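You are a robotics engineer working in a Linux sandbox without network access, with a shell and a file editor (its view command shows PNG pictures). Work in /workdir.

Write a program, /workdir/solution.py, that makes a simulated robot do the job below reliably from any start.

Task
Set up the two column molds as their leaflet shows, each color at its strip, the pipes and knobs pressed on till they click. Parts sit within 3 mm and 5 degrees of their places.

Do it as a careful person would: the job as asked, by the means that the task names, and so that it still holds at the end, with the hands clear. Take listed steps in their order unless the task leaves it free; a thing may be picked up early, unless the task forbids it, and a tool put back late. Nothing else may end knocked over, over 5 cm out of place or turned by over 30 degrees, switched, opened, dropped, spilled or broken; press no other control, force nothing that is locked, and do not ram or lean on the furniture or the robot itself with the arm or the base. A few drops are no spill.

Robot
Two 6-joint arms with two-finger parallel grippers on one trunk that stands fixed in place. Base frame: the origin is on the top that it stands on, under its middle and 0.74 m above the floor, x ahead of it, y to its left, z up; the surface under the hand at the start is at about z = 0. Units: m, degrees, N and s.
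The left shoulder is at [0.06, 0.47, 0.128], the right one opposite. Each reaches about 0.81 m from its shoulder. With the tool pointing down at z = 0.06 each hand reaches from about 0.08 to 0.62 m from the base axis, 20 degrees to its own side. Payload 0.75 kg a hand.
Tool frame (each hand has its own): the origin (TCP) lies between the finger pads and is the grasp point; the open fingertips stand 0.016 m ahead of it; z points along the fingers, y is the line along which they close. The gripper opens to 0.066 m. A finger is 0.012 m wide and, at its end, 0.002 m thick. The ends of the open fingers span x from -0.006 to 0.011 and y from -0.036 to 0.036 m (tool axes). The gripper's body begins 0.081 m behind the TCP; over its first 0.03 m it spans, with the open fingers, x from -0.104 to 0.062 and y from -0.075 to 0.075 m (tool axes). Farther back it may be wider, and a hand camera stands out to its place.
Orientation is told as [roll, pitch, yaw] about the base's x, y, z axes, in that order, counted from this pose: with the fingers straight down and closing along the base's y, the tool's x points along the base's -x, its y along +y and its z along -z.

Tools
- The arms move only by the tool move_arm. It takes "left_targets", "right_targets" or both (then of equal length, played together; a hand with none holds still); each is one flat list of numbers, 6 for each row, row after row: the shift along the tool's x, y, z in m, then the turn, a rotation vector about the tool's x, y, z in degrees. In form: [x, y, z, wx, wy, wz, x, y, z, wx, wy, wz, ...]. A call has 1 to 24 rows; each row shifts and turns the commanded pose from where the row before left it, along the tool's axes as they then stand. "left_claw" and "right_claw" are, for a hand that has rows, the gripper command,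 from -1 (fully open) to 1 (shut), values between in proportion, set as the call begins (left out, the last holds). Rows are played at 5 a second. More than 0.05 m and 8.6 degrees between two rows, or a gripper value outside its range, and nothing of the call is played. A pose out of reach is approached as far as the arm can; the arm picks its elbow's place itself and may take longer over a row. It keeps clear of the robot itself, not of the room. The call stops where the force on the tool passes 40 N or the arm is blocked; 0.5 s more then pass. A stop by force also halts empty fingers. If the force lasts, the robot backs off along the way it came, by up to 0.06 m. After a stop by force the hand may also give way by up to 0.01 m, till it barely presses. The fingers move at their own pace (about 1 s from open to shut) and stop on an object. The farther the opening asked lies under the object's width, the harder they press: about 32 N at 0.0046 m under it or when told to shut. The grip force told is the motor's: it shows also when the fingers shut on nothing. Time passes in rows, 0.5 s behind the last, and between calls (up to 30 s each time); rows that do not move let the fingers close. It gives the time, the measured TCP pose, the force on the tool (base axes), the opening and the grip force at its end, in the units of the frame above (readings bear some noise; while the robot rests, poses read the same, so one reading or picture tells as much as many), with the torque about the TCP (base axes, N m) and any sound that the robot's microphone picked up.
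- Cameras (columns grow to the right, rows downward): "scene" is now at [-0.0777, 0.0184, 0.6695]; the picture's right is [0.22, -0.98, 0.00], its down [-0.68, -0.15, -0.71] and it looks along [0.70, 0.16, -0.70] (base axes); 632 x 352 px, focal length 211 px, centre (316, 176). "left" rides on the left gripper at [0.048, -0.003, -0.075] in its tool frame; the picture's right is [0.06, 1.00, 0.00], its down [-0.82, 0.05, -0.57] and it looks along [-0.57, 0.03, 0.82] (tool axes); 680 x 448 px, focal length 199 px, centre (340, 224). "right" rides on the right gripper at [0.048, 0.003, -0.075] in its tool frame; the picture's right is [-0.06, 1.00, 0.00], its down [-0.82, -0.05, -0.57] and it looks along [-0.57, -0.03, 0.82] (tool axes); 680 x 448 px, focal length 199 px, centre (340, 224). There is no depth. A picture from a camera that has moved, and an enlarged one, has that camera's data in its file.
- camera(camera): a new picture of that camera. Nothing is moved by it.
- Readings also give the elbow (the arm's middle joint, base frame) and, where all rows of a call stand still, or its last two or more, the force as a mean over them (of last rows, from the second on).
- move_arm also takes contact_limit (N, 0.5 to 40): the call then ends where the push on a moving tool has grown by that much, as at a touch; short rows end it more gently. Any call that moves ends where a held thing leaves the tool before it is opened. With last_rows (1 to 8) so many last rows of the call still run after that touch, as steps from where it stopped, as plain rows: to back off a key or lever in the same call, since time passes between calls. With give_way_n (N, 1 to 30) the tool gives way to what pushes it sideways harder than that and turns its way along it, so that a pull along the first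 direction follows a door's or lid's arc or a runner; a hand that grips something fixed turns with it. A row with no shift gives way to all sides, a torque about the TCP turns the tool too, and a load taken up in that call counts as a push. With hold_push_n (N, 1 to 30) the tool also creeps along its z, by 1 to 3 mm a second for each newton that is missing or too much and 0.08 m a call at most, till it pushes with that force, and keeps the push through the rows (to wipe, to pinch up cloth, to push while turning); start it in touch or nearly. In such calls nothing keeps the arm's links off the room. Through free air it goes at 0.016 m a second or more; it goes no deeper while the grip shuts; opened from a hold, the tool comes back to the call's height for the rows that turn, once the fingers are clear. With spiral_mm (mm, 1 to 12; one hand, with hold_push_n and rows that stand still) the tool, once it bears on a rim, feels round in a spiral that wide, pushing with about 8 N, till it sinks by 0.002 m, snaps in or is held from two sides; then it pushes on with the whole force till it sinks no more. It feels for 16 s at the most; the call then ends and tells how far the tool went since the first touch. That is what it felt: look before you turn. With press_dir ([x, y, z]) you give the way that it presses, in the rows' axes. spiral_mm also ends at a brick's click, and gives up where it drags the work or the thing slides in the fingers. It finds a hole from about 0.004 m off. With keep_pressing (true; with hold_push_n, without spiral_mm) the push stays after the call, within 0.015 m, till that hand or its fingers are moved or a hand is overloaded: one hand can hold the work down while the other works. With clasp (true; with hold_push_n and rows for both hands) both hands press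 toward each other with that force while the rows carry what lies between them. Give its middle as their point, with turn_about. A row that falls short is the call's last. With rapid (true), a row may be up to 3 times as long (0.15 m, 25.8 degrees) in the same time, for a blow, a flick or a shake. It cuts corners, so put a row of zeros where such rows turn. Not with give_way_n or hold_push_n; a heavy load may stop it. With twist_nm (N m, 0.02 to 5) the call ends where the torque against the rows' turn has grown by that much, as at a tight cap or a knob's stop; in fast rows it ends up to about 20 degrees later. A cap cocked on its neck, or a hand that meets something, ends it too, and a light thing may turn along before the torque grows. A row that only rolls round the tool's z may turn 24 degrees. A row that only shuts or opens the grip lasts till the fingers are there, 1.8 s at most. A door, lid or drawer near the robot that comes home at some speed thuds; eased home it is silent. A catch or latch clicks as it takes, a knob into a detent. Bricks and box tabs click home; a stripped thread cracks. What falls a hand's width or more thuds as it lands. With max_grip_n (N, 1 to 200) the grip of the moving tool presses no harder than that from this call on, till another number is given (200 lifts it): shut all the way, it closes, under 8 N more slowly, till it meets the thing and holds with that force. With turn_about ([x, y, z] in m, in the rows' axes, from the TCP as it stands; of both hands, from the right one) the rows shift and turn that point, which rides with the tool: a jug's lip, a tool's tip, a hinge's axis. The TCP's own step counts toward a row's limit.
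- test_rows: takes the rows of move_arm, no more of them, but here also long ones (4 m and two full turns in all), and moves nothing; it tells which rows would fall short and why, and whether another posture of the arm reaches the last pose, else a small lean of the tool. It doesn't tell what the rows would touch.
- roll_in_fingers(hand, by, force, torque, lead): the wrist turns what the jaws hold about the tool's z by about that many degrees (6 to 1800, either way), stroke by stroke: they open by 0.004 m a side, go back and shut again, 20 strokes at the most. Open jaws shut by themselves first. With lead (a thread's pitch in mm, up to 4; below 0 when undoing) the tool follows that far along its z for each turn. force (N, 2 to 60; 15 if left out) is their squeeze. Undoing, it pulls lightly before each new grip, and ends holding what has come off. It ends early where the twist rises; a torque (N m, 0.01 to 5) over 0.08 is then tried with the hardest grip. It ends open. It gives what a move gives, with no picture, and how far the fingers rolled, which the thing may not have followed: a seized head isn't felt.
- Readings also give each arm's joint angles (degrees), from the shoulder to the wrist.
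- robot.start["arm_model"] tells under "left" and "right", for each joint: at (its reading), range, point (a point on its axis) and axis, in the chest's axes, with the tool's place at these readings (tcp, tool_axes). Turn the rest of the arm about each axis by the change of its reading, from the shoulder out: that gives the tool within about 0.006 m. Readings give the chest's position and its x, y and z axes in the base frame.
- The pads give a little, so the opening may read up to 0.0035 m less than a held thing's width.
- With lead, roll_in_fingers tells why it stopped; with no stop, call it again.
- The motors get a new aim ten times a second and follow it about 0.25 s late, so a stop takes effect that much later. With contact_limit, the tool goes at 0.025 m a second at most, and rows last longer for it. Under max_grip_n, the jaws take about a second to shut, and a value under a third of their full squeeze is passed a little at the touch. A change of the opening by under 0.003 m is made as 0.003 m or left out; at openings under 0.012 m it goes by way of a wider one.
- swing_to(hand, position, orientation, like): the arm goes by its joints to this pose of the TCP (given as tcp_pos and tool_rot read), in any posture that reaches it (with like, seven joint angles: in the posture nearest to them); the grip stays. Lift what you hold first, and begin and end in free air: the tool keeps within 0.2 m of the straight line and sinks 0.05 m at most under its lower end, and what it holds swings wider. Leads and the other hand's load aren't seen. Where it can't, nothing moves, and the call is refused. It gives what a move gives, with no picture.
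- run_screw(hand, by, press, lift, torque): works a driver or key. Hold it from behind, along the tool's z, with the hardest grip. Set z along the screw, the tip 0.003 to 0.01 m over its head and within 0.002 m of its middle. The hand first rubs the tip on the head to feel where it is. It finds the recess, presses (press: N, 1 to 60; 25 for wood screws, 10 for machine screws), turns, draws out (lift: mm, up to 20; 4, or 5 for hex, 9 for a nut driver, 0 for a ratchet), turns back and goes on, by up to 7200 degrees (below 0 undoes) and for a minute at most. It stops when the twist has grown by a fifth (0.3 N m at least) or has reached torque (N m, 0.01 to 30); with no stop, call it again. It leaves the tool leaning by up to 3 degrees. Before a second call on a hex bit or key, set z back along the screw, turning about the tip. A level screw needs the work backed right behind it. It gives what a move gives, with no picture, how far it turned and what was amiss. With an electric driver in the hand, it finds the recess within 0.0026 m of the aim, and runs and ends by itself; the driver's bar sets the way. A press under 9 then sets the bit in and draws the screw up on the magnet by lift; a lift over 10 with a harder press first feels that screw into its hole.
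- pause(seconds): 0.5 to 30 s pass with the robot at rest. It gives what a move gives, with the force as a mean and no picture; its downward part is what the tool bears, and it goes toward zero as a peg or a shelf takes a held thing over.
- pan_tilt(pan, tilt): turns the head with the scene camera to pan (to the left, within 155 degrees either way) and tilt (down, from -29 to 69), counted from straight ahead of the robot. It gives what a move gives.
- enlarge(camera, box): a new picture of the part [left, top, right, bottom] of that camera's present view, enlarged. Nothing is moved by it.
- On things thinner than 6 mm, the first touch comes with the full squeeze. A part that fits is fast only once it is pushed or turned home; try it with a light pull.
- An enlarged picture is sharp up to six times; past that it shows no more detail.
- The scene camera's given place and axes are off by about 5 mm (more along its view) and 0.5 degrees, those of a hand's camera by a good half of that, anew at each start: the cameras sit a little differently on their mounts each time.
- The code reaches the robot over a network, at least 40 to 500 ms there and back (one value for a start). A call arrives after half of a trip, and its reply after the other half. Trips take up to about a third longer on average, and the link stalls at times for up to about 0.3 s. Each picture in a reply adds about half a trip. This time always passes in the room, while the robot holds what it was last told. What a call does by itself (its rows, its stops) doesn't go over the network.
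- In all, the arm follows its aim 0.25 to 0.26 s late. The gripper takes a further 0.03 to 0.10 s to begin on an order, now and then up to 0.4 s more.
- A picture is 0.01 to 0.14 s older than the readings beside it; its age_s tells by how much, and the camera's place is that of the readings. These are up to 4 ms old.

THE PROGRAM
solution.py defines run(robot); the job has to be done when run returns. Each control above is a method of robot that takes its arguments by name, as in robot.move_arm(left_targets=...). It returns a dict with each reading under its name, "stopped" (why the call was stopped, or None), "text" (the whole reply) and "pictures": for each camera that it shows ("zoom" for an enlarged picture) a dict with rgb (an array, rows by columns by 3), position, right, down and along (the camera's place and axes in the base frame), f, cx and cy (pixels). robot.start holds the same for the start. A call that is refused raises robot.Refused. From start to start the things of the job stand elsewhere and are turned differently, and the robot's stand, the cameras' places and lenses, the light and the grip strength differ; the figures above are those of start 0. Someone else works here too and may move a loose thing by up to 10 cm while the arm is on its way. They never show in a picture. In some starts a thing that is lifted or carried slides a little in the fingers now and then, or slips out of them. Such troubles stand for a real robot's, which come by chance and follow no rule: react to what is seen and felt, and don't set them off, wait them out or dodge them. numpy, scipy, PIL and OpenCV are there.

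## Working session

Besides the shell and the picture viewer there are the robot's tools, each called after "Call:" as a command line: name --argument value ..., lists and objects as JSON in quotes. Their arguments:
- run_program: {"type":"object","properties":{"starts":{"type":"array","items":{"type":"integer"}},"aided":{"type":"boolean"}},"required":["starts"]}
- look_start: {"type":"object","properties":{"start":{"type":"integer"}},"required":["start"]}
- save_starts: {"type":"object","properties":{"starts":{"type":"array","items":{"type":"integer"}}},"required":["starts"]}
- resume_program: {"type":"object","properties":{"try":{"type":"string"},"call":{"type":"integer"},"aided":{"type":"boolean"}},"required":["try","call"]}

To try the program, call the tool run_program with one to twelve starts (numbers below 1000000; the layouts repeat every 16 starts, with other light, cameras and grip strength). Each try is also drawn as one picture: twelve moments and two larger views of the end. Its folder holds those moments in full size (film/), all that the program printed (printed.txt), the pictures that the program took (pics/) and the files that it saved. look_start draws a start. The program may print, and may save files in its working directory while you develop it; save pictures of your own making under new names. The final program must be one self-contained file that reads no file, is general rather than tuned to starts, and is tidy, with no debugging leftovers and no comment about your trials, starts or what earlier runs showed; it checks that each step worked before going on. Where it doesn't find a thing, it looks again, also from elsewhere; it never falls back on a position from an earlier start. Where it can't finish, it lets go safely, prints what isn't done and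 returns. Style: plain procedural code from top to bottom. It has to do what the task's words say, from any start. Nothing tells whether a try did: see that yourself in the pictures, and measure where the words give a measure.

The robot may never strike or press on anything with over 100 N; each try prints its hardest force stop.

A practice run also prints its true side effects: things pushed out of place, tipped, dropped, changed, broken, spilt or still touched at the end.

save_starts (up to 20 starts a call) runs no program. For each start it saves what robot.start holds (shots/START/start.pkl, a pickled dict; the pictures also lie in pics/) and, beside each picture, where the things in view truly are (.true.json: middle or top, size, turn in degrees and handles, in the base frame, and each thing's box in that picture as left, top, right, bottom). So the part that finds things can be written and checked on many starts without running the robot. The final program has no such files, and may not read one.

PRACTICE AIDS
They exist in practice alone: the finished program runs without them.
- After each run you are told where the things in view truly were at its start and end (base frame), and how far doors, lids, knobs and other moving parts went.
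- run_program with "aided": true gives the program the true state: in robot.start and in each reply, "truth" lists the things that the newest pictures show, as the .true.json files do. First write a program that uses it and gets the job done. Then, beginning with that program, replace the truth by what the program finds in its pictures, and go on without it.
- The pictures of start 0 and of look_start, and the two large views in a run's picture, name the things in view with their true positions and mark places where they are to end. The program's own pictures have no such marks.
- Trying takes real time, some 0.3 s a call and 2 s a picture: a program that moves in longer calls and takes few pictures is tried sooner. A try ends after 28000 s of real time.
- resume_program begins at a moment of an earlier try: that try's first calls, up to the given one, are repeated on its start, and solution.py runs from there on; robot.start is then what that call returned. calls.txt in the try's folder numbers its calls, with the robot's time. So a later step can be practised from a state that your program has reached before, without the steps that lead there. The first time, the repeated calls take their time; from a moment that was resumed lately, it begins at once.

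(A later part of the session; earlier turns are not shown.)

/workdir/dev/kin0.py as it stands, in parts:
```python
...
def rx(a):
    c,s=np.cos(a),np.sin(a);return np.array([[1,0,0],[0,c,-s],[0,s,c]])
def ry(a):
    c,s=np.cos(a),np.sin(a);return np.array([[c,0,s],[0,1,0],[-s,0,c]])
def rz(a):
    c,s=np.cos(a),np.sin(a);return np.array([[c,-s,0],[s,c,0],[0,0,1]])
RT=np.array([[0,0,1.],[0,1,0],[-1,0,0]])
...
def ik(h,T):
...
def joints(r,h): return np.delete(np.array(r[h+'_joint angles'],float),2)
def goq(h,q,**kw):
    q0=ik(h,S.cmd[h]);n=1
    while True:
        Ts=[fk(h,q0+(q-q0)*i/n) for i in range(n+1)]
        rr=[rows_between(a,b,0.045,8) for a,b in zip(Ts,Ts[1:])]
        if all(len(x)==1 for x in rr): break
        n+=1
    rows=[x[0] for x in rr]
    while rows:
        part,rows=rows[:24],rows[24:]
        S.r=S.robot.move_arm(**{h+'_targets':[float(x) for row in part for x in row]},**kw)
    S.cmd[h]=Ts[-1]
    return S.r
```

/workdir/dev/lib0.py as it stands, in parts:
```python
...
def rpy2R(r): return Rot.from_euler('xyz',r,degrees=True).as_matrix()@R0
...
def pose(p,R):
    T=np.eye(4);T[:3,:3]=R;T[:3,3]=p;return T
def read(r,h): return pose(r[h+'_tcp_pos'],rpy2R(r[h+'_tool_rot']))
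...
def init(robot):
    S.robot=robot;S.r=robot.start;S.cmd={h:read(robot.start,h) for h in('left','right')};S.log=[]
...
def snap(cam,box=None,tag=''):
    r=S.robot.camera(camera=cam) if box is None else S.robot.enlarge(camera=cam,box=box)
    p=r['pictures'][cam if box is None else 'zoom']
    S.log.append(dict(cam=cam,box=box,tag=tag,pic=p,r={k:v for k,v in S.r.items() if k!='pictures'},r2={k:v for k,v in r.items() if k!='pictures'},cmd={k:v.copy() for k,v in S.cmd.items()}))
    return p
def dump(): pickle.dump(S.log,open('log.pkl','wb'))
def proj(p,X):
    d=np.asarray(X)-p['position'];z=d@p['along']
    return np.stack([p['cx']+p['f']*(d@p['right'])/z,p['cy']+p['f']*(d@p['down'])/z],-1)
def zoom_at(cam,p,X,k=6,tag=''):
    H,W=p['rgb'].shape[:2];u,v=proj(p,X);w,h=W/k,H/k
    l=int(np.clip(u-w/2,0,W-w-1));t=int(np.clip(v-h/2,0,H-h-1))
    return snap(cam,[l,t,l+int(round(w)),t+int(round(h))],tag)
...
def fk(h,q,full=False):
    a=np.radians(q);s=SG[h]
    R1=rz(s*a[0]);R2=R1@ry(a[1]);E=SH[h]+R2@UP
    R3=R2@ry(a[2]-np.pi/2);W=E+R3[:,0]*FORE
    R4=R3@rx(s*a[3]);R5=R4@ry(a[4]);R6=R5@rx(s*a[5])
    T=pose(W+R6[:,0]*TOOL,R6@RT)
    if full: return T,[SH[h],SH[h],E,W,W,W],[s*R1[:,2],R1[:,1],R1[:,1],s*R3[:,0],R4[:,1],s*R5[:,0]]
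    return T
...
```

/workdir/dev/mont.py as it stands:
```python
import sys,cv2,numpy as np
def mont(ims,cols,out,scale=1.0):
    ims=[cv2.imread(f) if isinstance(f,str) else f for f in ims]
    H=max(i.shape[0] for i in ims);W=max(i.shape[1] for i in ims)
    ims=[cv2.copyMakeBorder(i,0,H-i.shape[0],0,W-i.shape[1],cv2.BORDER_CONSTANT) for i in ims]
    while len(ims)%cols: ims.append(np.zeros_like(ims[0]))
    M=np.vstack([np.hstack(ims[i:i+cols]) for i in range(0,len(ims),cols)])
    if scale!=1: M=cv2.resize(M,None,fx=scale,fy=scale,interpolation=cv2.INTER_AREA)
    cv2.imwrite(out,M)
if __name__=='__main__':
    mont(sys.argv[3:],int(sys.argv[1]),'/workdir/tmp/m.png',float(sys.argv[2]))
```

View /workdir/tmp/m.png

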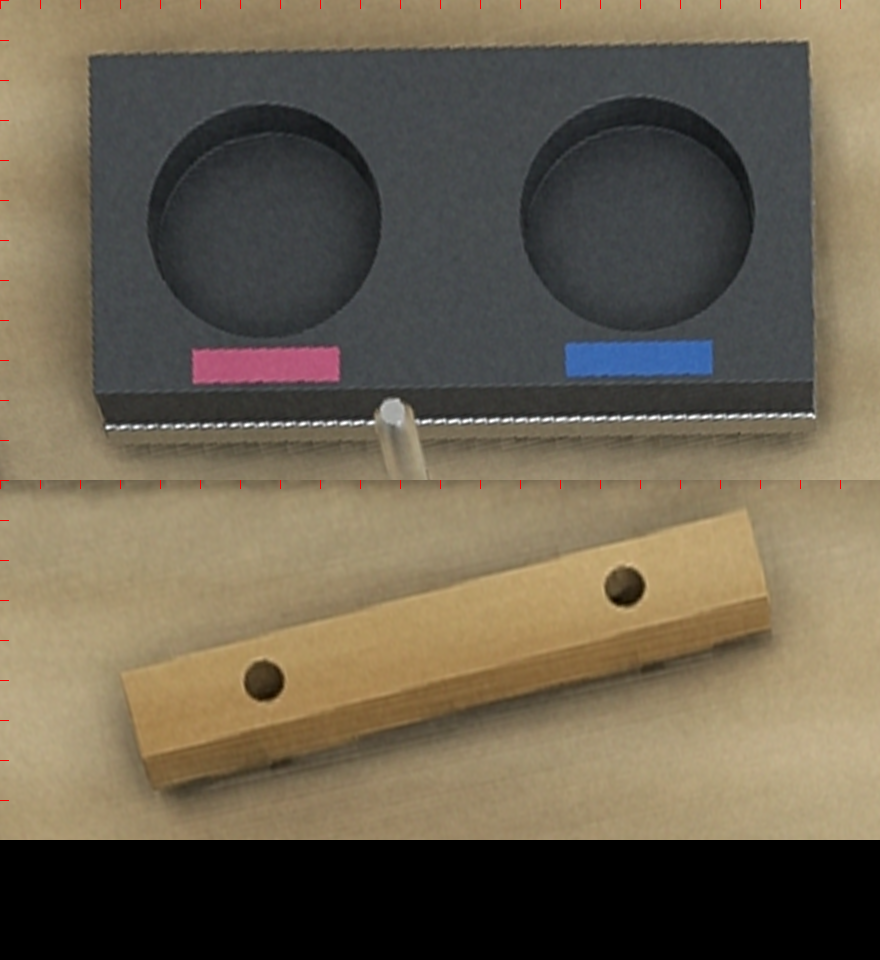

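```bash
cd /workdir/dev; cat > fit0.py <<'E'
import cv2
def inv(T): return pose(-T[:3,:3].T@T[:3,3],T[:3,:3].T)
def apply(T,P): return np.asarray(P)@T[:3,:3].T+T[:3,3]
def unit(v): return v/np.linalg.norm(v,axis=-1,keepdims=True)
def cam_pose(p): 
    R=np.c_[p['right'],p['down'],p['along']];u,_,vt=np.linalg.svd(R);return pose(p['position'],u@vt)
def make_view(p,cam):
    g=np.log(p['rgb'].astype(np.float32)+14)
    feat=np.dstack([g.mean(2),1.3*((g[...,0]+g[...,1])/2-g[...,2]),1.3*(g[...,0]-g[...,1])])
    return dict(rgb=p['rgb'],feat=feat,f=p['f'],c=np.array([p['cx'],p['cy']]),cam=cam,blur={})
def project(v,P):
    Q=apply(inv(v['cam']['T']),P)
    return v['c']+v['f']*Q[...,:2]/np.maximum(Q[...,2:],1e-3)
def seg(a,b,step):
    a,b=np.array(a,float),np.array(b,float);n=int(np.clip(np.linalg.norm(b-a)/step,2,120))
    t=(np.arange(n)+0.5)/n
    return np.c_[a+np.outer(t,b-a),np.tile(unit(b-a),(n,1))]
def ring(r,z,step,x=0,y=0):
    n=int(np.clip(2*np.pi*r/step,16,200));a=np.arange(n)*2*np.pi/n
    return np.c_[x+r*np.cos(a),y+r*np.sin(a),np.full(n,z),-np.sin(a),np.cos(a),np.zeros(n)]
def rect(x0,x1,y0,y1,z,step):
    c=[(x0,y0,z),(x1,y0,z),(x1,y1,z),(x0,y1,z)]
    return np.vstack([seg(c[i],c[(i+1)%4],step) for i in range(4)])
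def flanks(r,z0,z1,eye,step):
    d=np.hypot(eye[0],eye[1])
    if d<r*1.05: return np.zeros((0,6))
    a=np.arctan2(eye[1],eye[0])+np.array([1,-1])*np.arccos(r/d)
    return np.vstack([seg([r*np.cos(b),r*np.sin(b),z0],[r*np.cos(b),r*np.sin(b),z1],step) for b in a])
G=dict(sl=0.09,sw=0.042,rr=0.0292,sp=0.0465,ro=0.0,tl=0.018,t0=0.0325,t1=0.041,rd=0.009,
 cr=0.028,ci=0.025,ch=0.024,cf=0.003,bl=0.08,bw=0.011,bh=0.015,bb=0.003,hr=0.005,hs=0.0465,kr=0.011,kh=0.02,pr=0.025,pi=0.023,dr=0.021,dh=0.004,rod=0.004,rh=0.142,hub=0.006,hh=0.012)
def outline(kind,eye,step):
    g=G
    if kind=='stand':
        E=[rect(-g['sw'],g['sw'],-g['sl'],g['sl'],0.022,step)]
        for s in(-1,1):
            E+=[ring(g['rr'],0.022,step,g['ro'],s*g['sp']),rect(-g['t1'],-g['t0'],s*g['sp']-g['tl'],s*g['sp']+g['tl'],0.022,step)]
    elif kind=='cup':
        E=[ring(g['cr'],g['ch'],step),ring(g['ci'],g['ch'],step),ring(g['cr'],0,step),flanks(g['cr'],0,g['ch'],eye,step)]
    elif kind=='bar':
        E=[rect(-g['bw'],g['bw'],-g['bl'],g['bl'],g['bh'],step),rect(-g['bw'],g['bw'],-g['bl'],g['bl'],g['bb'],step)]+[ring(g['hr'],g['bh'],step,0,s*g['hs']) for s in(-1,1)]
    elif kind=='knob':
        E=[ring(g['kr'],0.0,step),flanks(g['kr'],0,g['kh']-0.002,eye,step)]
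    elif kind=='pipe':
        E=[ring(g['pr'],-0.05,step),ring(g['pr'],0.05,step),flanks(g['pr'],-0.05,0.05,eye,step)]
    elif kind=='screen':
        E=[ring(g['dr'],0,step),ring(g['dr'],g['dh'],step),flanks(g['rod'],g['hh'],g['rh']-0.002,eye,step)]
    return np.vstack(E)
def solids(kind):
    g=G
    return {'stand':[('box',[-g['sw'],-g['sl'],0],[g['sw'],g['sl'],0.022])],'cup':[('tube',g['ci'],g['cr'],0,g['ch']),('tube',0,g['cr'],0,g['cf'])],
     'bar':[('box',[-g['bw'],-g['bl'],g['bb']],[g['bw'],g['bl'],g['bh']])],'knob':[('tube',0,g['kr'],0,g['kh'])],'pipe':[],'screen':[('tube',0,g['dr'],0,g['dh']),('tube',0,g['rod'],0,g['rh'])]}[kind]
def inside_radius(P,D,r):
    a=(D[:,:2]**2).sum(1)+1e-12;b=(P[:,:2]*D[:,:2]).sum(1);c=(P[:,:2]**2).sum(1)-r*r
    s=np.sqrt(np.maximum(b*b-a*c,0));return (-b-s)/a,(-b+s)/a
def hidden(P,eye,bodies):
    out=np.zeros(len(P),bool);e=0.00025
    for b in bodies:
        I=inv(b['T']);Q=apply(I,P);D=apply(I,eye)-Q;D=np.where(np.abs(D)<1e-9,1e-9,D)
        for s in solids(b['kind']):
            if s[0]=='box':
                t0,t1=(np.array(s[1])+e-Q)/D,(np.array(s[2])-e-Q)/D
                out|=np.maximum(np.minimum(t0,t1).max(1),0)<np.minimum(np.maximum(t0,t1).min(1),1)
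            else:
                t0,t1=(s[3]+e-Q[:,2])/D[:,2],(s[4]-e-Q[:,2])/D[:,2];a,c=inside_radius(Q,D,s[2]-e)
                a=np.maximum(np.maximum(np.minimum(t0,t1),a),0);c=np.minimum(np.minimum(np.maximum(t0,t1),c),1)
                i0,i1=inside_radius(Q,D,s[1]+e if s[1] else 0)
                out|=(c>a)&~((i0<=a)&(i1>=c))
    return out
def samples(v,b,bodies,gap=4):
    eye=v['cam']['T'][:3,3];T=b['T'];e=apply(inv(T),eye)
    E=outline(b['kind'],e,gap*np.linalg.norm(e)/v['f'])
    P=apply(T,E[:,:3]);uv=project(v,P);H,W=v['rgb'].shape[:2]
    ok=(uv[:,0]>2)&(uv[:,0]<W-2)&(uv[:,1]>2)&(uv[:,1]<H-2)&((P-eye)@v['cam']['T'][:3,2]>0.02)
    ok[ok]=~hidden(P[ok],eye,bodies)
    if 'mask' in v: ok[ok]=~v['mask'][uv[ok,1].astype(int),uv[ok,0].astype(int)]
    t=unit(project(v,P+1e-4*E[:,3:]@T[:3,:3].T)-uv+1e-12)
    return E[ok,:3],uv[ok],np.c_[t[ok,1],-t[ok,0]]
def blurred(v,s):
    if s not in v['blur']: v['blur'][s]=cv2.GaussianBlur(v['feat'],(0,0),s)
    return v['blur'][s]
def profiles(v,uv,n,reach,blur):
    s=np.arange(-reach-1,reach+1.01,0.5,dtype=np.float32)
    xy=(uv[:,None]+s[None,:,None]*n[:,None]-0.5).astype(np.float32)
    f=cv2.remap(blurred(v,blur),xy[...,0],xy[...,1],cv2.INTER_LINEAR,borderMode=cv2.BORDER_REPLICATE)
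    return s[1:-1],np.linalg.norm(f[:,2:]-f[:,:-2],axis=2)*(blur+0.7)*2.5
def match(v,uv,n,sigma):
    s,g=profiles(v,uv,n,int(2.5*sigma+1),0.7 if sigma<3 else 1.2)
    peak=(g[:,1:-1]>=g[:,2:])&(g[:,1:-1]>g[:,:-2])
    w=g/(g+0.25);sc=w[:,1:-1]*peak*np.exp(-0.5*(s[1:-1]/sigma)**2)
    k=sc.argmax(1)+1;i=np.arange(len(k));a,b,c=g[i,k-1],g[i,k],g[i,k+1]
    return s[k]+0.25*(a-c)/np.minimum(a-2*b+c,-1e-9)*(sc.max(1)>0),np.clip((b-0.04)/0.15,0,1)*(sc.max(1)>0)
def nudge(T,d): return pose(T[:3,3]+d[3:],Rot.from_rotvec(d[:3]).as_matrix()@T[:3,:3])
def twist(T,T0): return np.r_[Rot.from_matrix(T[:3,:3]@T0[:3,:3].T).as_rotvec(),T[:3,3]-T0[:3,3]]
def jacobian(v,P,n):
    C=v['cam']['T'];Q=apply(inv(C),P)
    return np.c_[n,-(n*Q[:,:2]).sum(1)/Q[:,2]]*(v['f']/Q[:,2:])@C[:3,:3].T
def fit(views,bodies,free,sigmas=(6,4,2.5,1.5,1,1),ret=False):
    for f in free: f.setdefault('T0',f['T'].copy())
    slot={id(f):6*i for i,f in enumerate(free)};N=6*len(free)
    for sigma in sigmas:
        obs=[]
        for v in views:
            for b in bodies:
                L,uv,n=samples(v,b,bodies)
                if len(L)<5: continue
                d,w=match(v,uv,n,sigma);obs.append((v,b,L,uv+d[:,None]*n,n,w))
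        for it in range(3):
            A=np.zeros((N,N));y=np.zeros(N);res=[]
            for f in free:
                k=slot[id(f)];A[k:k+6,k:k+6]+=np.diag(1/f['sig']**2);y[k:k+6]-=twist(f['T'],f['T0'])/f['sig']**2
            for v,b,L,e,n,w in obs:
                P=apply(b['T'],L);r=((e-project(v,P))*n).sum(1);g=jacobian(v,P,n);J=np.zeros((len(P),N))
                for f,s in((b,1),(v['cam'],-1)):
                    if id(f) in slot: J[:,slot[id(f)]:slot[id(f)]+6]=s*np.c_[np.cross(P-f['T'][:3,3],g),g]
                W=w/(1+(r/(sigma*(1,0.6,0.4)[it]))**2)/max(1,sigma)**2
                A+=J.T@(J*W[:,None]);y+=J.T@(W*r);res.append((v,b,r,w))
            d=np.linalg.solve(A,y) if N else y
            for f in free: f['T']=nudge(f['T'],d[slot[id(f)]:slot[id(f)]+6])
    for b in bodies:
        rr=[(np.abs(r)<0.8)*(w>0.3) for v,c,r,w in res if c is b]
        b['n']=sum(map(len,rr));b['q']=np.concatenate(rr).mean() if rr else 0
    return res
def best_shift(v,bodies,reach,others=()):
    S=[samples(v,b,list(bodies)+list(others),5) for b in bodies];uv=np.vstack([s[1] for s in S]);n=np.vstack([s[2] for s in S])
    f=blurred(v,1.0);gx=cv2.Sobel(f,-1,1,0)/8;gy=cv2.Sobel(f,-1,0,1)/8
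    xx,xy,yy=[np.pad(a.sum(2),reach) for a in(gx*gx,gx*gy,gy*gy)];m=2*reach+1;tot=np.zeros((m,m),np.float32)
    for (u,w),(a,b) in zip(uv.astype(int),n):
        k=np.s_[w:w+m,u:u+m];al=a*a*xx[k]+2*a*b*xy[k]+b*b*yy[k];al=np.maximum(al,0)
        tot+=al/(xx[k]+yy[k]+0.0004)*al/(xx[k]+yy[k]+1e-6)
    tot=cv2.GaussianBlur(tot,(0,0),1);j,i=np.unravel_index(tot.argmax(),tot.shape)
    return np.array([i,j])-reach,tot.max()/max(len(uv),1)
def draw(v,bodies,k=1):
    im=cv2.resize(v['rgb'][:,:,::-1],None,fx=k,fy=k,interpolation=cv2.INTER_CUBIC)
    for b in bodies:
        L,uv,n=samples(v,b,bodies)
        for u in uv: cv2.circle(im,tuple(((u*k-0.5)*16).astype(int)),10,(0,255,0),-1,cv2.LINE_AA,4)
    return im
E
cat base0.py kin0.py fit0.py > lib0.py; cat > t1.py <<'E'
from lib0 import *
from mont import mont
L=pickle.load(open('../runs/004_start5/log.pkl','rb'))
def body(kind,p,yaw=0): return dict(kind=kind,T=pose(p,rz(np.radians(yaw))))
out=[];ims=[];keep=[]
for i in range(2,44,2):
    B=[body('stand',[0.365,0.1,0]),body('cup',[0.335,0.248,0]),body('bar',[0.471,0.107,0],71-90),body('cup',[0.26,-0.125,0])]
    C0=cam_pose(L[i]['pic']);cam=dict(T=C0.copy(),T0=C0.copy(),sig=np.array([.05]*3+[.008]*3))
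    v=make_view(L[i]['pic'],cam);z=make_view(L[i+1]['pic'],cam)
    sh,sc=best_shift(v,B[:1],30)
    u=project(v,B[0]['T'][:3,3]);a=unit(np.r_[(u-v['c'])/v['f'],1]);b=unit(np.r_[(u+sh-v['c'])/v['f'],1])
    cam['T']=cam['T']@pose([0,0,0],Rot.from_rotvec(np.cross(b,a)).as_matrix())
    fit([v],B[:1],[cam],(5,4,3,2,1.5));fit([z],B[:1],[cam],(3,2,1.5,1,1))
    d=twist(cam['T'],C0);q=joints(L[i+1]['r'],'left')
    print(i,sh,round(sc,2),round(B[0]['q'],2),np.round(np.degrees(d[:3]),2),np.round(d[3:]*1000,1),q.astype(int))
    out.append((q,C0,cam['T'],B[0]['q']));keep.append((v,z,cam))
    if i in(2,10,24,30): ims.append(draw(z,B))
mont(ims,2,'../tmp/m.png')
pickle.dump((out,keep),open('../tmp/err5.pkl','wb'))
E
time python3 t1.py
```

```text
2 [-5 11] 0.65 0.84 [-0.09  0.17  3.2 ] [0.1 8.9 5.5] [  46  -22  107    4   85 -100]
4 [-1  6] 0.59 0.85 [ 0.44 -0.97  3.38] [-2.2  6.7  4.8] [ 45  21  65   6 101 -90]
6 [-4 -1] 0.76 0.84 [0.07 1.14 2.88] [-4.1  2.9  5.4] [ 29 -15 111  22  70  -6]
8 [0 0] 0.68 0.98 [-0.15 -0.66  3.47] [-1.8  6.1  6.3] [  45   27   51    1   95 -104]
10 [-2  3] 0.66 0.79 [-0.57  0.31  2.93] [-7.2  1.6  4.9] [65 -1 96 -3 66  0]
12 [3 0] 0.6 0.87 [ 0.27 -0.54  3.35] [ 3.9 -4.1  5.4] [ 49  20  63   0  95 124]
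14 [-2  0] 0.72 0.79 [-0.7  -0.04  3.01] [-6.8 -1.2  5.7] [65  0 89 -7 76 33]
16 [1 2] 0.65 0.9 [-0.6   1.58  2.47] [-4.5  7.1  0.5] [ 35 -11 116  29  45 -79]
18 [-1 -7] 0.71 0.8 [-0.34 -0.47  3.02] [-1.5 -1.1  3.6] [42  3 88 -2 85 38]
20 [ 1 -1] 0.69 0.91 [0.57 0.38 3.29] [ 4.7 -2.3  5.7] [ 44  13  72  13  86 124]
22 [-3  7] 0.61 0.86 [-0.42 -1.01  3.18] [-0.7  3.5  8.3] [ 67  17  64 -11 105 -86]
24 [-1  9] 0.6 0.8 [-2.11  1.55  2.  ] [ 1.8 -0.7  8.8] [ 53  -9 110 -24  42 115]
26 [ 1 -3] 0.65 0.82 [-1.08 -0.36  3.14] [-4.   2.3  3.8] [ 52  21  62 -12  88 -20]
28 [6 3] 0.66 0.84 [-2.17  0.74  1.96] [-4.2 -2.8  8.2] [ 76 -19 113 -37  60 111]
30 [-4  4] 0.63 0.76 [-0.12 -0.94  3.46] [-7.9 -5.5  3.8] [ 72  40  33  -5 107  35]
32 [-6  9] 0.65 0.83 [-0.18 -0.54  3.21] [-2.5  6.5  6.3] [ 63   1  81   0  97 -64]
34 [ 2 -2] 0.75 0.8 [-0.97  1.21  2.42] [-2.3  1.6  6.4] [ 35 -28 125  14  49  47]
36 [7 7] 0.59 0.37 [-1.53  2.54  0.15] [10.5 -5.5  8. ] [ 78  11  87 -48  73 116]
38 [ 3 -8] 0.66 0.84 [-2.07 -1.36  1.93] [-6.  -5.2  2.6] [ 79  16  80 -42  95  59]
40 [2 5] 0.63 0.85 [-0.3  -1.51  3.05] [ 2.5 -8.2  4.3] [ 59  34  41 -23 106 132]
42 [ 3 -5] 0.73 0.85 [-1.67  0.66  2.53] [-2.6  0.4  5.6] [ 49 -28 113 -11  64  50]
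real	0m4.201s
user	0m1.985s
sys	0m2.045s
```

View /workdir/tmp/m.png

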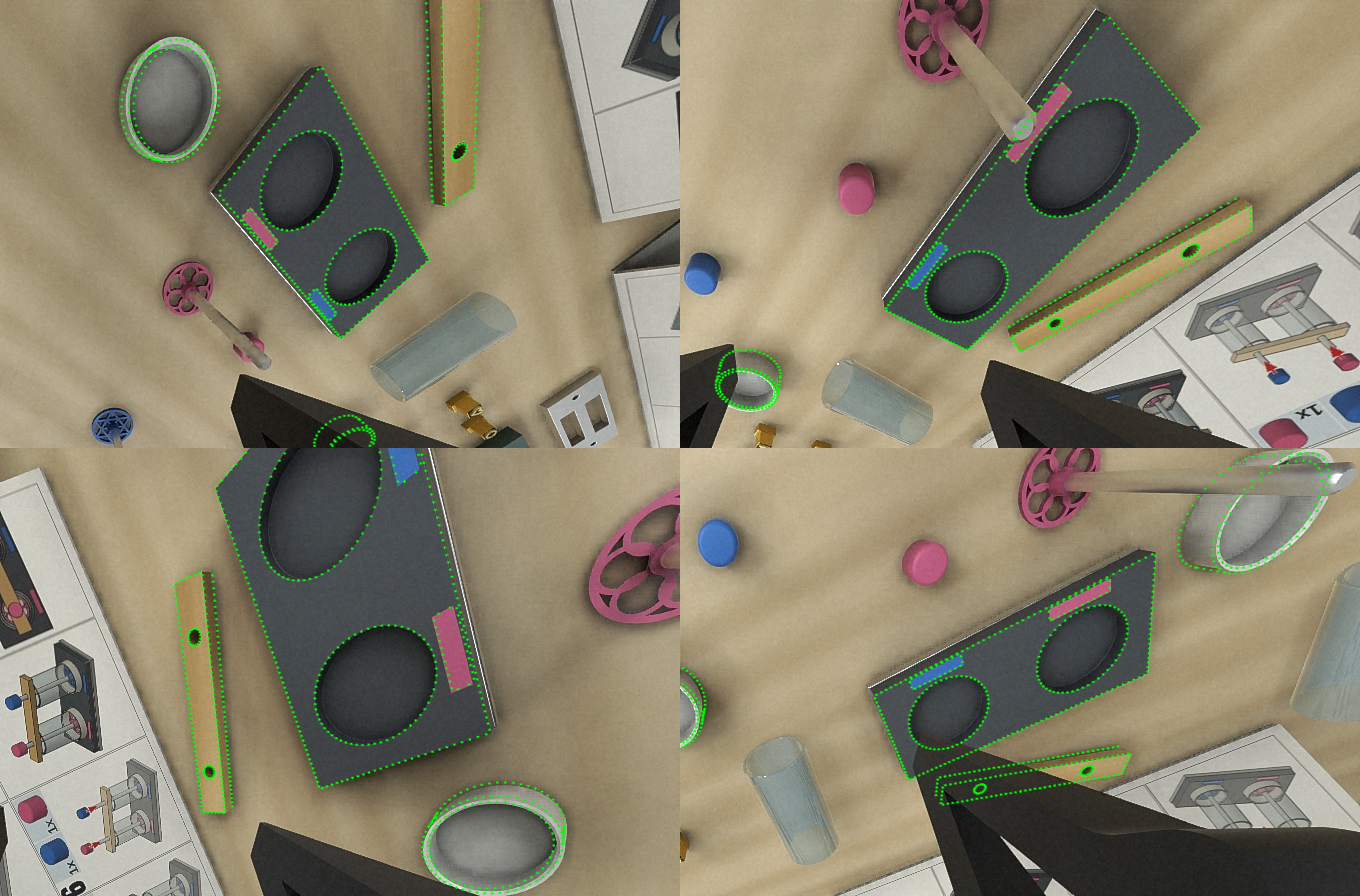

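```bash
cd /workdir/dev; cat > shape0.py <<'E'
from lib0 import *
import lib0
def shape_fit(views,bodies,free,names,sigmas=(2,1.5,1,1,1,1)):
    for f in free: f.setdefault('T0',f['T'].copy())
    slot={id(f):6*i for i,f in enumerate(free)};N0=6*len(free);N=N0+len(names)
    for sigma in sigmas:
        A=np.zeros((N,N));y=np.zeros(N);A[range(N0,N),range(N0,N)]=1/0.002**2;rs=[]
        for f in free:
            k=slot[id(f)];A[k:k+6,k:k+6]+=np.diag(1/f['sig']**2);y[k:k+6]-=twist(f['T'],f['T0'])/f['sig']**2
        for v in views:
            for b in v.get('bodies',bodies):
                L,uv,n=samples(v,b,v.get('bodies',bodies))
                if len(L)<5: continue
                r,w=match(v,uv,n,sigma);P=apply(b['T'],L);g=jacobian(v,P,n);J=np.zeros((len(P),N))
                for f,s in((b,1),(v['cam'],-1)):
                    if id(f) in slot: J[:,slot[id(f)]:slot[id(f)]+6]=s*np.c_[np.cross(P-f['T'][:3,3],g),g]
                e=apply(inv(b['T']),v['cam']['T'][:3,3]);st=4*np.linalg.norm(e)/v['f']
                E0=outline(b['kind'],e,st)[:,:3];idx=np.abs(E0[None]-L[:,None]).sum(2).argmin(1)
                for j,nm in enumerate(names):
                    G[nm]+=1e-8;E1=outline(b['kind'],e,st)[:,:3];G[nm]-=1e-8
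                    if len(E1)==len(E0): J[:,N0+j]=(((E1-E0)[idx]/1e-8)@b['T'][:3,:3].T*g).sum(1)
                W=w/(1+(r/(sigma*0.6))**2);A+=J.T@(J*W[:,None]);y+=J.T@(W*r);rs.append(np.abs(r[w>.3]))
        d=np.linalg.solve(A,y)
        for f in free: f['T']=nudge(f['T'],d[slot[id(f)]:slot[id(f)]+6])
        for j,nm in enumerate(names): G[nm]+=d[N0+j]
    print('med',np.median(np.concatenate(rs)).round(3),{k:round(float(G[k])*1000,2) for k in names})
E
cat > t2.py <<'E'
from shape0 import *
out,keep=pickle.load(open('../tmp/err5.pkl','rb'))
keep=[k for k,o in zip(keep,out) if o[3]>0.6];out=[o for o in out if o[3]>0.6]
def body(kind,p,yaw=0): return dict(kind=kind,T=pose(p,rz(np.radians(yaw))),sig=np.array([1e-5,1e-5,.05,.002,.002,1e-6]))
B=[body('stand',[0.365,0.1,0]),body('cup',[0.335,0.248,0]),body('bar',[0.471,0.107,0],71-90)]
V=[k[1] for k in keep];cams=[k[2] for k in keep]
shape_fit(V,B[:1],cams,['sw','rr','sp','ro','tl','t0','t1'])
shape_fit(V,B,cams+B[1:],['sw','rr','sp','ro','tl','t0','t1','cr','ci','ch','bl','bw','bh','bb','hr','hs'])
shape_fit(V,B,cams+B[1:],['sw','rr','sp','ro','tl','t0','t1','cr','ci','ch','bl','bw','bh','bb','hr','hs'])
print([b['T'][:3,3] for b in B])
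pickle.dump([(o[0],o[1],c['T']) for o,c in zip(out,cams)],open('../tmp/err5b.pkl','wb'))
E
python3 t2.py; cat > t3.py <<'E'
from lib0 import *
from scipy.optimize import least_squares
D=pickle.load(open('../tmp/err5b.pkl','rb'));h='left'
Xs=[inv(fk(h,q))@C0 for q,C0,C in D]
print('X spread',np.std([twist(x,Xs[0]) for x in Xs],0))
X=Xs[0]
def torque(q):
    T,P,A=fk(h,q,True);E,W=P[2],P[3];z=T[:3,2]
    m=[(1,0.8,(P[1]+E)/2+(E-P[1])*0.2),(2,0.32,E+(W-E)*0.35),(3,0.41,E+(W-E)*0.85),(4,0.115,W+z*0.047),(5,0.6,W+z*0.1-T[:3,0]*0.03)]
    return np.array([sum(np.cross(c-P[j],[0,0,-9.81*w])@A[j] for k,w,c in m if k>=j) for j in range(6)])
def model(x,q,use):
    t=torque(q)
    dq=x[:6]+use[0]*x[12:18]*t+use[1]*x[18:24]*np.tanh(t/np.array([1,.3,.3,.05,.05,.05]))
    return fk(h,q+dq)
for use in((0,0,0),(1,0,0),(1,1,0),(1,1,1)):
    def res(x):
        r=[]
        for (q,C0,C),X in zip(D,Xs):
            M=model(x,q,use)@nudge(X,np.r_[np.radians(x[6:9]),x[9:12]/1000])
            M=nudge(np.eye(4),use[2]*np.r_[np.radians(x[24:27]),x[27:30]/1000])@M
            d=twist(C,M);r+=list(np.degrees(d[:3])/0.15)+list(d[3:]*1000/0.6)
        return np.r_[r,x/np.r_[[2]*6,[.4]*3,[3]*3,[1]*12,[.5]*3,[3]*3]]
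    s=least_squares(res,np.zeros(30),loss='soft_l1');r=res(s.x)[:len(D)*6].reshape(-1,6)*([.15]*3+[.6]*3)
    print(use,'rms',r.std(0).round(2));print(s.x.reshape(-1,6).round(2))
    if use==(1,1,0): print(np.c_[r,[torque(d[0])[1:] for d in D]].round(2))
E
python3 t3.py
```

```text
med 0.153 {'sw': 42.46, 'rr': 29.2, 'sp': 46.59, 'ro': -0.06, 'tl': 18.5, 't0': 32.04, 't1': 40.68}
med 0.217 {'sw': 42.44, 'rr': 29.19, 'sp': 46.59, 'ro': -0.06, 'tl': 18.5, 't0': 32.02, 't1': 40.65, 'cr': 27.43, 'ci': 25.09, 'ch': 24.65, 'bl': 80.78, 'bw': 11.09, 'bh': 14.98, 'bb': 3.27, 'hr': 4.93, 'hs': 46.6}
med 0.214 {'sw': 42.44, 'rr': 29.19, 'sp': 46.58, 'ro': -0.05, 'tl': 18.5, 't0': 32.02, 't1': 40.66, 'cr': 27.46, 'ci': 25.29, 'ch': 24.43, 'bl': 80.79, 'bw': 11.07, 'bh': 14.95, 'bb': 3.57, 'hr': 4.93, 'hs': 46.59}
[array([0.365, 0.1  , 0.   ]), array([3.34537826e-01, 2.48852892e-01, 7.27388477e-09]), array([ 4.72336069e-01,  1.07277736e-01, -2.86892846e-12])]
X spread [0.00150939 0.00145083 0.00197281 0.00072057 0.00078869 0.00051152]
(0, 0, 0) rms [0.14 0.15 0.06 1.46 1.05 1.09]
[[ 0.34 -0.29  0.52 -0.77 -0.52  3.56]
 [-0.05 -0.09 -0.05  2.9  -2.48 -6.71]
 [ 0.    0.    0.    0.    0.    0.  ]
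 [ 0.    0.    0.    0.    0.    0.  ]
 [ 0.    0.    0.    0.    0.    0.  ]]
(1, 0, 0) rms [0.15 0.15 0.06 1.44 0.99 0.63]
[[ 0.34 -0.64  1.07 -0.77 -0.54  3.56]
 [-0.05 -0.09 -0.04  2.87 -2.25 -6.55]
 [-0.    0.06 -0.16 -0.02  0.47  0.04]
 [ 0.    0.    0.    0.    0.    0.  ]
 [ 0.    0.    0.    0.    0.    0.  ]]
(1, 1, 0) rms [0.14 0.14 0.06 1.45 1.   0.63]
[[ 0.34 -0.51  0.89 -0.77 -0.54  3.56]
 [-0.06 -0.08 -0.04  2.87 -2.23 -6.57]
 [-0.    0.06 -0.17  0.02  0.31 -0.04]
 [ 0.   -0.12  0.21 -0.02  0.05  0.01]
 [ 0.    0.    0.    0.    0.    0.  ]]
[[ 0.23  0.12 -0.07  0.07  0.4   1.37  2.38  3.51 -0.22  0.06 -0.03]
 [-0.11 -0.23  0.02 -0.84  0.79 -0.48  6.61  3.37 -0.25 -0.09  0.02]
 [-0.02  0.17 -0.06  1.21  1.74  1.33  3.38  3.77 -0.23  0.3   0.06]
 [ 0.08  0.47 -0.    4.42 -0.92  0.01  7.21  3.42 -0.18  0.02 -0.02]
 [ 0.05 -0.1   0.01 -1.07 -1.35 -0.79  4.86  3.82  0.03  0.37 -0.01]
 [-0.17 -0.01  0.01 -0.26  0.89  0.22  6.55  3.35  0.15 -0.09  0.  ]
 [ 0.09 -0.05  0.08 -1.45 -1.29 -0.24  4.99  3.75  0.17  0.29  0.  ]
 [ 0.07 -0.    0.07  1.66 -0.03  0.29  3.74  3.72 -0.35  0.29 -0.06]
 [-0.2  -0.11  0.05 -0.1   1.68 -0.72  5.11  3.62  0.14  0.16 -0.  ]
 [-0.36 -0.09 -0.02 -0.34  1.19  0.41  5.93  3.44 -0.01 -0.01 -0.  ]
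 [-0.19  0.   -0.1  -0.89  1.65 -0.23  6.26  3.35 -0.04 -0.07  0.02]
 [-0.1  -0.1   0.02  0.87  0.11 -0.74  3.93  3.74  0.34  0.29  0.12]
 [-0.14  0.07  0.03  1.87  0.46  0.16  6.98  3.69  0.08  0.24 -0.04]
 [ 0.2  -0.11  0.05 -1.45 -1.11 -0.6   2.85  3.68  0.49  0.16  0.09]
 [-0.08 -0.07 -0.02 -1.91 -1.26 -0.42  8.15  3.45  0.15  0.14 -0.01]
 [ 0.03 -0.11 -0.09 -1.43 -0.08 -0.59  4.82  3.5  -0.15  0.07  0.  ]
 [ 0.03  0.02  0.04  0.14  1.12  0.66  2.1   3.88  0.02  0.43  0.1 ]
 [ 0.11 -0.05  0.16 -1.02  0.25 -0.03  6.23  3.41  0.54 -0.06 -0.09]
 [ 0.03 -0.01  0.1   0.29 -0.4   0.06  7.51  3.19  0.34 -0.12  0.04]
 [ 0.05  0.05 -0.04 -0.14  0.74  0.71  2.09  3.87  0.23  0.41  0.05]]
(1, 1, 1) rms [0.11 0.14 0.06 1.19 0.94 0.48]
[[ 0.29  0.33 -0.37 -0.67 -0.48  3.42]
 [-0.02 -0.1  -0.04  2.8  -2.07 -5.58]
 [ 0.    0.03  0.13  0.23  0.06 -0.09]
 [ 0.    0.08 -0.09  0.01  0.07 -0.01]
 [-0.34 -0.37  0.1  -0.45  0.84  3.58]]
```

```bash
cd /workdir
python3 - <<'E'
import re
s=open('dev/kin0.py').read()
s=s.replace("""        S.r=S.robot.move_arm(**{h+'_targets':[float(x) for row in part for x in row]},**kw)
    S.cmd[h]=Ts[-1]""","""        S.r=S.robot.move_arm(**{h+'_targets':[float(x) for row in part for x in row]},**kw)
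        if S.r['stopped']:
            print('STOP',S.r['stopped']);S.cmd[h]=read(S.r,h);return S.r
    S.cmd[h]=Ts[-1]""")
open('dev/kin0.py','w').write(s)
E
cd dev; cat base0.py kin0.py fit0.py > lib0.py; cd ..;  cat dev/lib0.py > solution.py; cat >> solution.py <<'E'
def claw(h,c):
    S.r=S.robot.move_arm(**{h+'_targets':[0.]*6*8,h+'_claw':c})
def run(robot):
    init(robot)
    for h in('left','right'):
        q=ik(h,S.cmd[h]);q[1]-=12;goq(h,q)
    goq('right',np.array([10,-20,90,0,90,0.]))
    h='left'
    goq(h,ik(h,pose([0.2,0.15,0.25],rpy2R([0,0,0]))))
    goq(h,ik(h,pose([0.2,0.15,0.25],rpy2R([0,0,-50]))))
    for c in(-1,-0.5,0,0.5,0.8,1):
        claw(h,c);snap(h,None,'open');snap(h,[170,60,510,284],'openz')
    claw(h,-1)
    robot.pan_tilt(pan=15,tilt=45)
    P=np.array([0.22,0.1,0.3]);d=unit(P-np.array([-0.08,0.02,0.66]));e=unit(np.cross(d,[0,0,1]));g=np.cross(d,e)
    for z,x in((-e,d),(-e,g),(unit(g*0.3+e*1.0),d)):
        pass
    z=e
    for k,x in enumerate((d,g,-d,-g)):
        x=unit(x-z*(x@z));R=np.c_[x,np.cross(z,x),z]
        q=ik(h,pose(P+z*0.08,R));print(q)
        if q is None: continue
        goq(h,q);p=snap('scene',None,'grip');zoom_at('scene',p,P-z*0.03,1.8,'gripz')
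    goq(h,ik(h,pose([0.2,0.25,0.25],rpy2R([0,0,-50]))))
    p=S.robot.start['pictures']['left'];X=inv(read(robot.start,'left'))@cam_pose(p)
    def look(tgt,dist,el,az,k,tag):
        a=np.radians(az);e=np.radians(el);d=np.array([np.cos(e)*np.cos(a),np.cos(e)*np.sin(a),-np.sin(e)])
        best=None
        for ro in range(0,360,15):
          for up in(0.2,0.4,0.6,0.8):
            C=pose(np.array(tgt)-d*dist,rz(a)@ry(e)@RT@rz(np.radians(ro))@rx(-up));T=C@inv(X);q=ik(h,T)
            if q is None or q[1]<-25 or q[4]<15 or abs(q[3])>80: continue
            low=min(apply(T,c)[2] for c in([0,.036,0.016],[0,-.036,0.016],[-0.104,0,-0.081],[0.062,0.075,-0.081],[0.062,-0.075,-0.081],[0,0,-0.2]))
            if best is None or low>best[0]: best=(low,q)
        print(tag,best)
        if best is None or best[0]<0.06: return
        up=fk(h,best[1]);up[2,3]+=0.08;qu=ik(h,up)
        if qu is None: return
        goq(h,qu);goq(h,best[1]);p=snap(h,None,tag);zoom_at(h,p,tgt,k,tag);goq(h,qu)
    for az,el in((-60,75),(-30,50),(-90,50)):
        look([0.209,0.298,0.01],0.17,el,az,6,'knob')
    for az,el in((-60,75),(-90,55),(-120,60)):
        look([0.234,0.375,0.01],0.19,el,az,2,'bar')
    for az,el in((-30,75),(-30,55),(-60,55)):
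        look([0.176,0.191,0.01],0.17,el,az,4,'cup')
    dump()
E
```

```text
(no output)
```

Call:
run_program --starts '[8]'

```text
start 8: the program ran to its end; ended at 97 s after 81 calls; force stops 0; side effects: none; picture: runs/005_start8/film.png
truly, at the start (base frame, m): pipe end cup middle [0.176, 0.191, 0.012], turned 40.0 degrees; pink flower screen middle [0.363, 0.452, 0.071], turned -8.0 degrees; pipe end cup middle [0.315, 0.039, 0.012], turned 76.0 degrees; blue star screen middle [0.441, -0.07, 0.071], turned 156.0 degrees; wooden guide bar middle [0.234, 0.375, 0.008], turned -8.0 degrees; clear mold pipe middle [0.472, 0.312, 0.025], turned 75.0 degrees; pink pull knob middle [0.209, 0.298, 0.01], turned 170.0 degrees; clear mold pipe middle [0.434, 0.05, 0.025], turned -178.0 degrees; blue pull knob middle [0.202, 0.064, 0.01], turned -165.0 degrees; embosser bed middle [0.365, -0.29, 0.022], turned -90.0 degrees; red clamp nut middle [0.27, -0.33, 0.007], turned 0.0 degrees; clamp frame middle [0.47, -0.29, 0.005], turned -90.0 degrees; embosser leaflet middle [0.629, -0.29, 0.133], turned -90.0 degrees; red clamp nut middle [0.27, -0.25, 0.007], turned 0.0 degrees; letter o block middle [0.375, -0.155, 0.014], turned -87.0 degrees; letter p block middle [0.305, -0.155, 0.014], turned -85.0 degrees
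truly, at the end (base frame, m): pipe end cup middle [0.176, 0.191, 0.012], turned 40.0 degrees; pink flower screen middle [0.363, 0.452, 0.071], turned -8.0 degrees; pipe end cup middle [0.315, 0.039, 0.012], turned 76.0 degrees; blue star screen middle [0.441, -0.07, 0.071], turned 156.0 degrees; wooden guide bar middle [0.234, 0.375, 0.008], turned -8.0 degrees; clear mold pipe middle [0.472, 0.312, 0.025], turned 75.0 degrees; pink pull knob middle [0.209, 0.298, 0.01], turned 170.0 degrees; clear mold pipe middle [0.434, 0.05, 0.025], turned -178.0 degrees; blue pull knob middle [0.202, 0.064, 0.01], turned -165.0 degrees; column mold stand middle [0.365, 0.2, 0.011], turned -90.0 degrees; embosser bed middle [0.365, -0.29, 0.022], turned -90.0 degrees; red clamp nut middle [0.27, -0.33, 0.007], turned 0.0 degrees; letter n block middle [0.305, -0.1, 0.014], turned -94.0 degrees; clamp frame middle [0.47, -0.29, 0.005], turned -90.0 degrees; red clamp nut middle [0.27, -0.25, 0.007], turned 0.0 degrees; embosser leaflet middle [0.629, -0.29, 0.133], turned -90.0 degrees
[ 63.07381449  -8.14321255 124.5474151  154.46330707  28.82178949
 161.93686762]
[  63.07381449   -8.14321255  124.5474151   154.46330707   28.82178949
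 -108.06313238]
[ 63.07381449  -8.14321255 124.5474151  154.46330707  28.82178949
 -18.06313238]
[ 63.07381449  -8.14321255 124.5474151  154.46330707  28.82178949
  71.93686762]
knob (np.float64(0.08472877551224856), array([ 49.23659021, -19.80685204, 135.50112415,   0.61694877,
        61.5582238 , -14.35192311]))
knob (np.float64(0.04273690750859012), array([ 92.81127415, -22.63615062, 150.90644076, -37.12720549,
        64.65800435,  26.98182625]))
knob (np.float64(0.07553961826008505), array([  3.30430754, -23.36491532, 147.772945  ,  45.64645563,
        62.70354534, -69.60053813]))
bar (np.float64(0.09566181102801824), array([ 12.64995036, -24.3646422 , 136.17747711,  11.09047735,
        70.64238748, -10.69662205]))
bar (np.float64(0.12193219572802465), array([-21.22443872, -23.68495117, 141.93733662,  44.01906991,
        78.96089085, -98.45194486]))
bar (np.float64(0.13454247289336227), array([  -6.27695995,  -15.76028635,  132.17352339,   31.71742087,
         90.50440423, -137.08447409]))
cup (np.float64(0.11117392423453752), array([ 74.97249848, -13.17210756, 128.25811443, -24.08325288,
        48.68123135,  55.11958889]))
cup (np.float64(0.11762029992889737), array([ 94.83056024, -20.57610046, 142.81348483, -56.55102539,
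        50.93270606,  96.38764178]))
cup (np.float64(0.08219618662068122), array([ 71.46557732, -22.60160044, 141.70608507,  -7.04435227,
        38.71145187,  12.79074841]))
```

```bash
cd /workdir/dev; python3 - <<'E'
from lib0 import *
from mont import mont
L=pickle.load(open('../runs/005_start8/log.pkl','rb'))
print([(i,e['tag'],e['r']['left_grip_width']) for i,e in enumerate(L) if e['tag']=='open'],[(i,e['tag']) for i,e in enumerate(L)][12:])
gam=lambda im:(255*(im/255.)**0.6).astype(np.uint8)[:,:,::-1]
mont([gam(L[i]['pic']['rgb']) for i in (0,4,8,1)],2,'../tmp/m.png')
mont([gam(L[i]['pic']['rgb']) for i in (13,15,17,19)],2,'../tmp/m2.png')
E
```

```text
[(0, 'open', 0.066), (2, 'open', 0.05), (4, 'open', 0.033), (6, 'open', 0.016), (8, 'open', 0.006), (10, 'open', 0.0)] [(12, 'grip'), (13, 'gripz'), (14, 'grip'), (15, 'gripz'), (16, 'grip'), (17, 'gripz'), (18, 'grip'), (19, 'gripz'), (20, 'knob'), (21, 'knob'), (22, 'knob'), (23, 'knob'), (24, 'bar'), (25, 'bar'), (26, 'bar'), (27, 'bar'), (28, 'bar'), (29, 'bar'), (30, 'cup'), (31, 'cup'), (32, 'cup'), (33, 'cup'), (34, 'cup'), (35, 'cup')]
```

View /workdir/tmp/m.png

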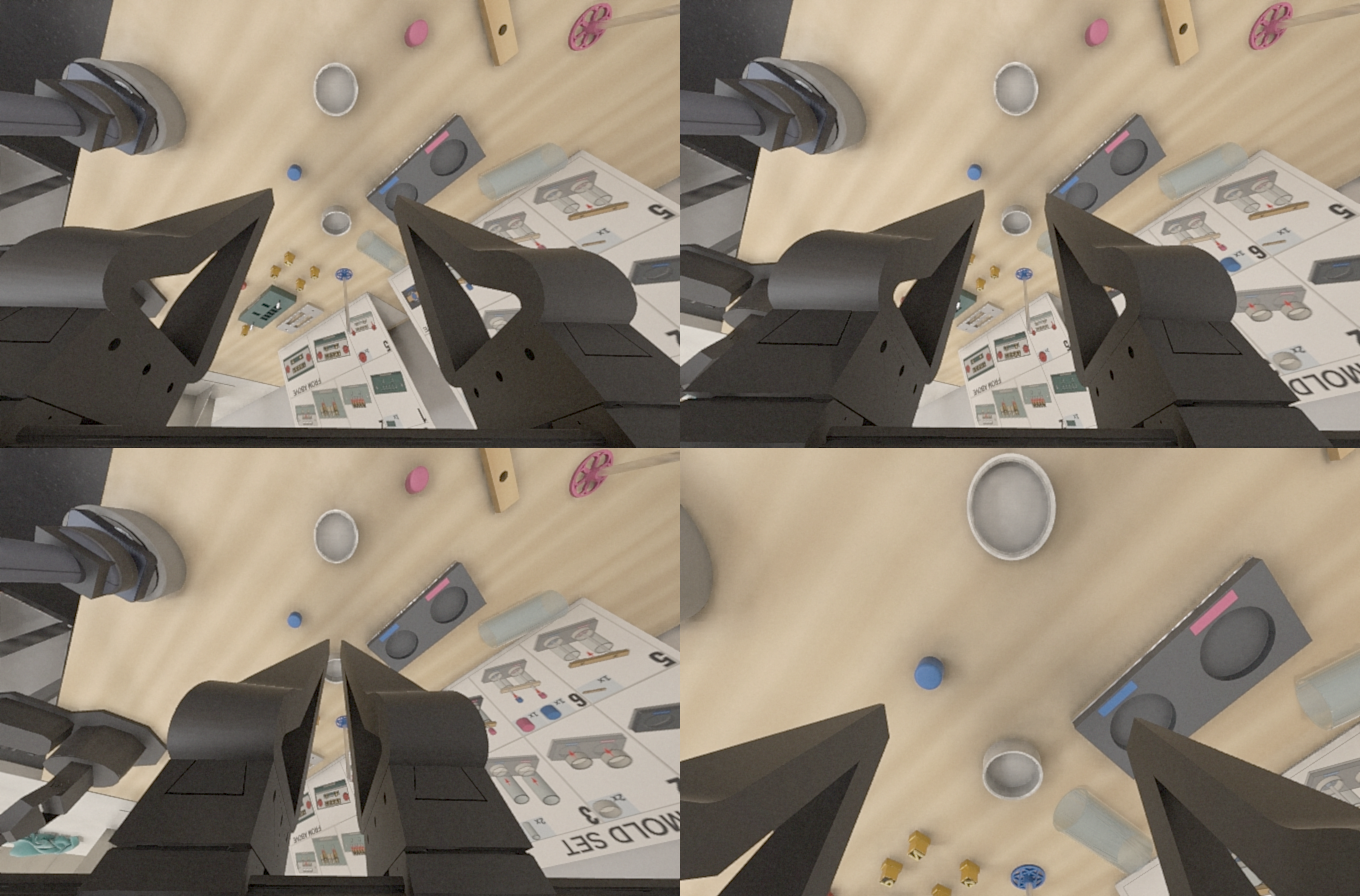

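View /workdir/tmp/m2.png

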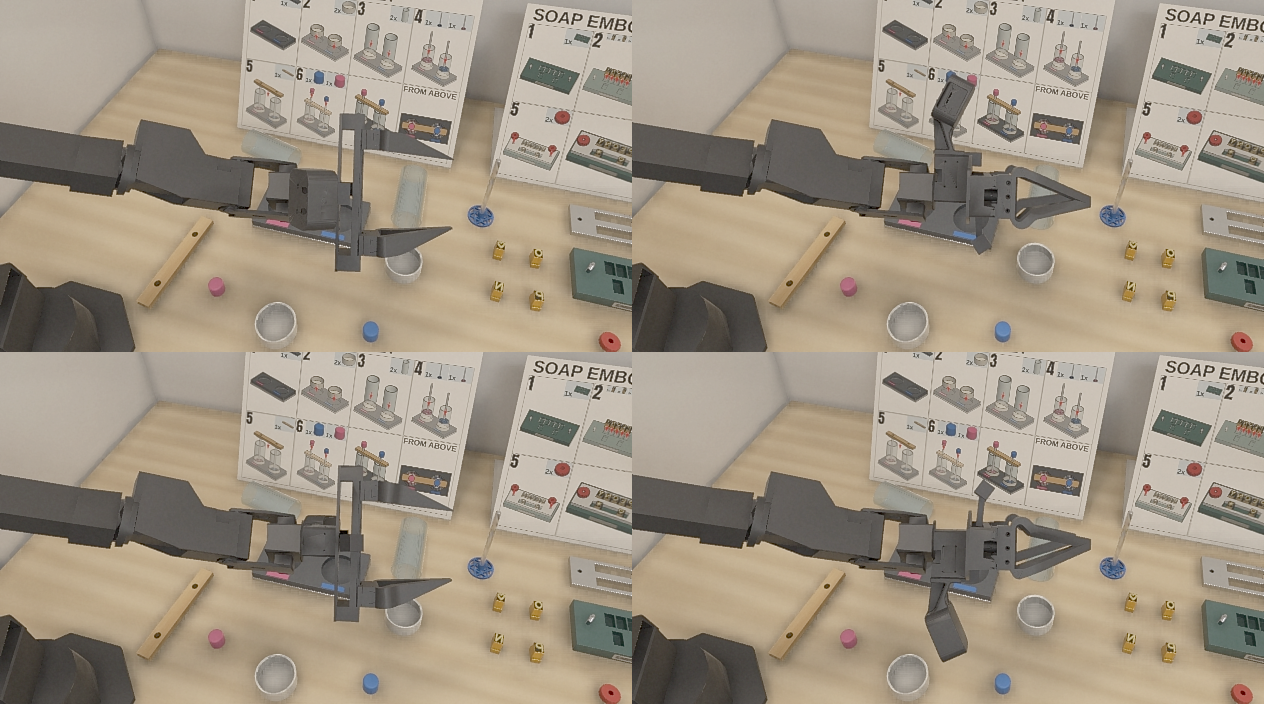

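```bash
cd /workdir/dev; python3 - <<'E'
from lib0 import *
from mont import mont
L=pickle.load(open('../runs/005_start8/log.pkl','rb'))
gam=lambda im:(255*(im/255.)**0.7).astype(np.uint8)[:,:,::-1].copy()
def orth(e,ax,off):
    T=read(e['r'],'left');res=0.0004
    u,v=np.meshgrid(np.arange(-0.34,0.04,res),np.arange(-0.12,0.10,res))
    X=np.stack([v,0*v+off,u],-1) if ax==0 else np.stack([0*v+off,v,u],-1)
    uv=proj(e['pic'],apply(T,X)).astype(np.float32)-0.5
    im=gam(cv2.remap(e['pic']['rgb'],uv[...,0],uv[...,1],cv2.INTER_CUBIC));o=im.copy()
    for k in range(0,im.shape[1],50): cv2.line(o,(k,0),(k,2000),(0,0,255));cv2.putText(im,str(int(round(-340+k*.4))),(k+2,12),0,.4,(255,0,0))
    for k in range(0,im.shape[0],50): cv2.line(o,(0,k),(2000,k),(0,0,255));cv2.putText(im,str(int(round(-120+k*.4))),(0,k+12),0,.4,(255,0,0))
    return cv2.addWeighted(im,.7,o,.3,0)
mont([orth(L[15],0,0.0),orth(L[17],1,0.0)],1,'../tmp/m.png')
mont([L[i]['pic']['rgb'][:,:,::-1] for i in (21,23,27,29,33,35)],2,'../tmp/m2.png',0.8)
E
```

```text
(no output)
```

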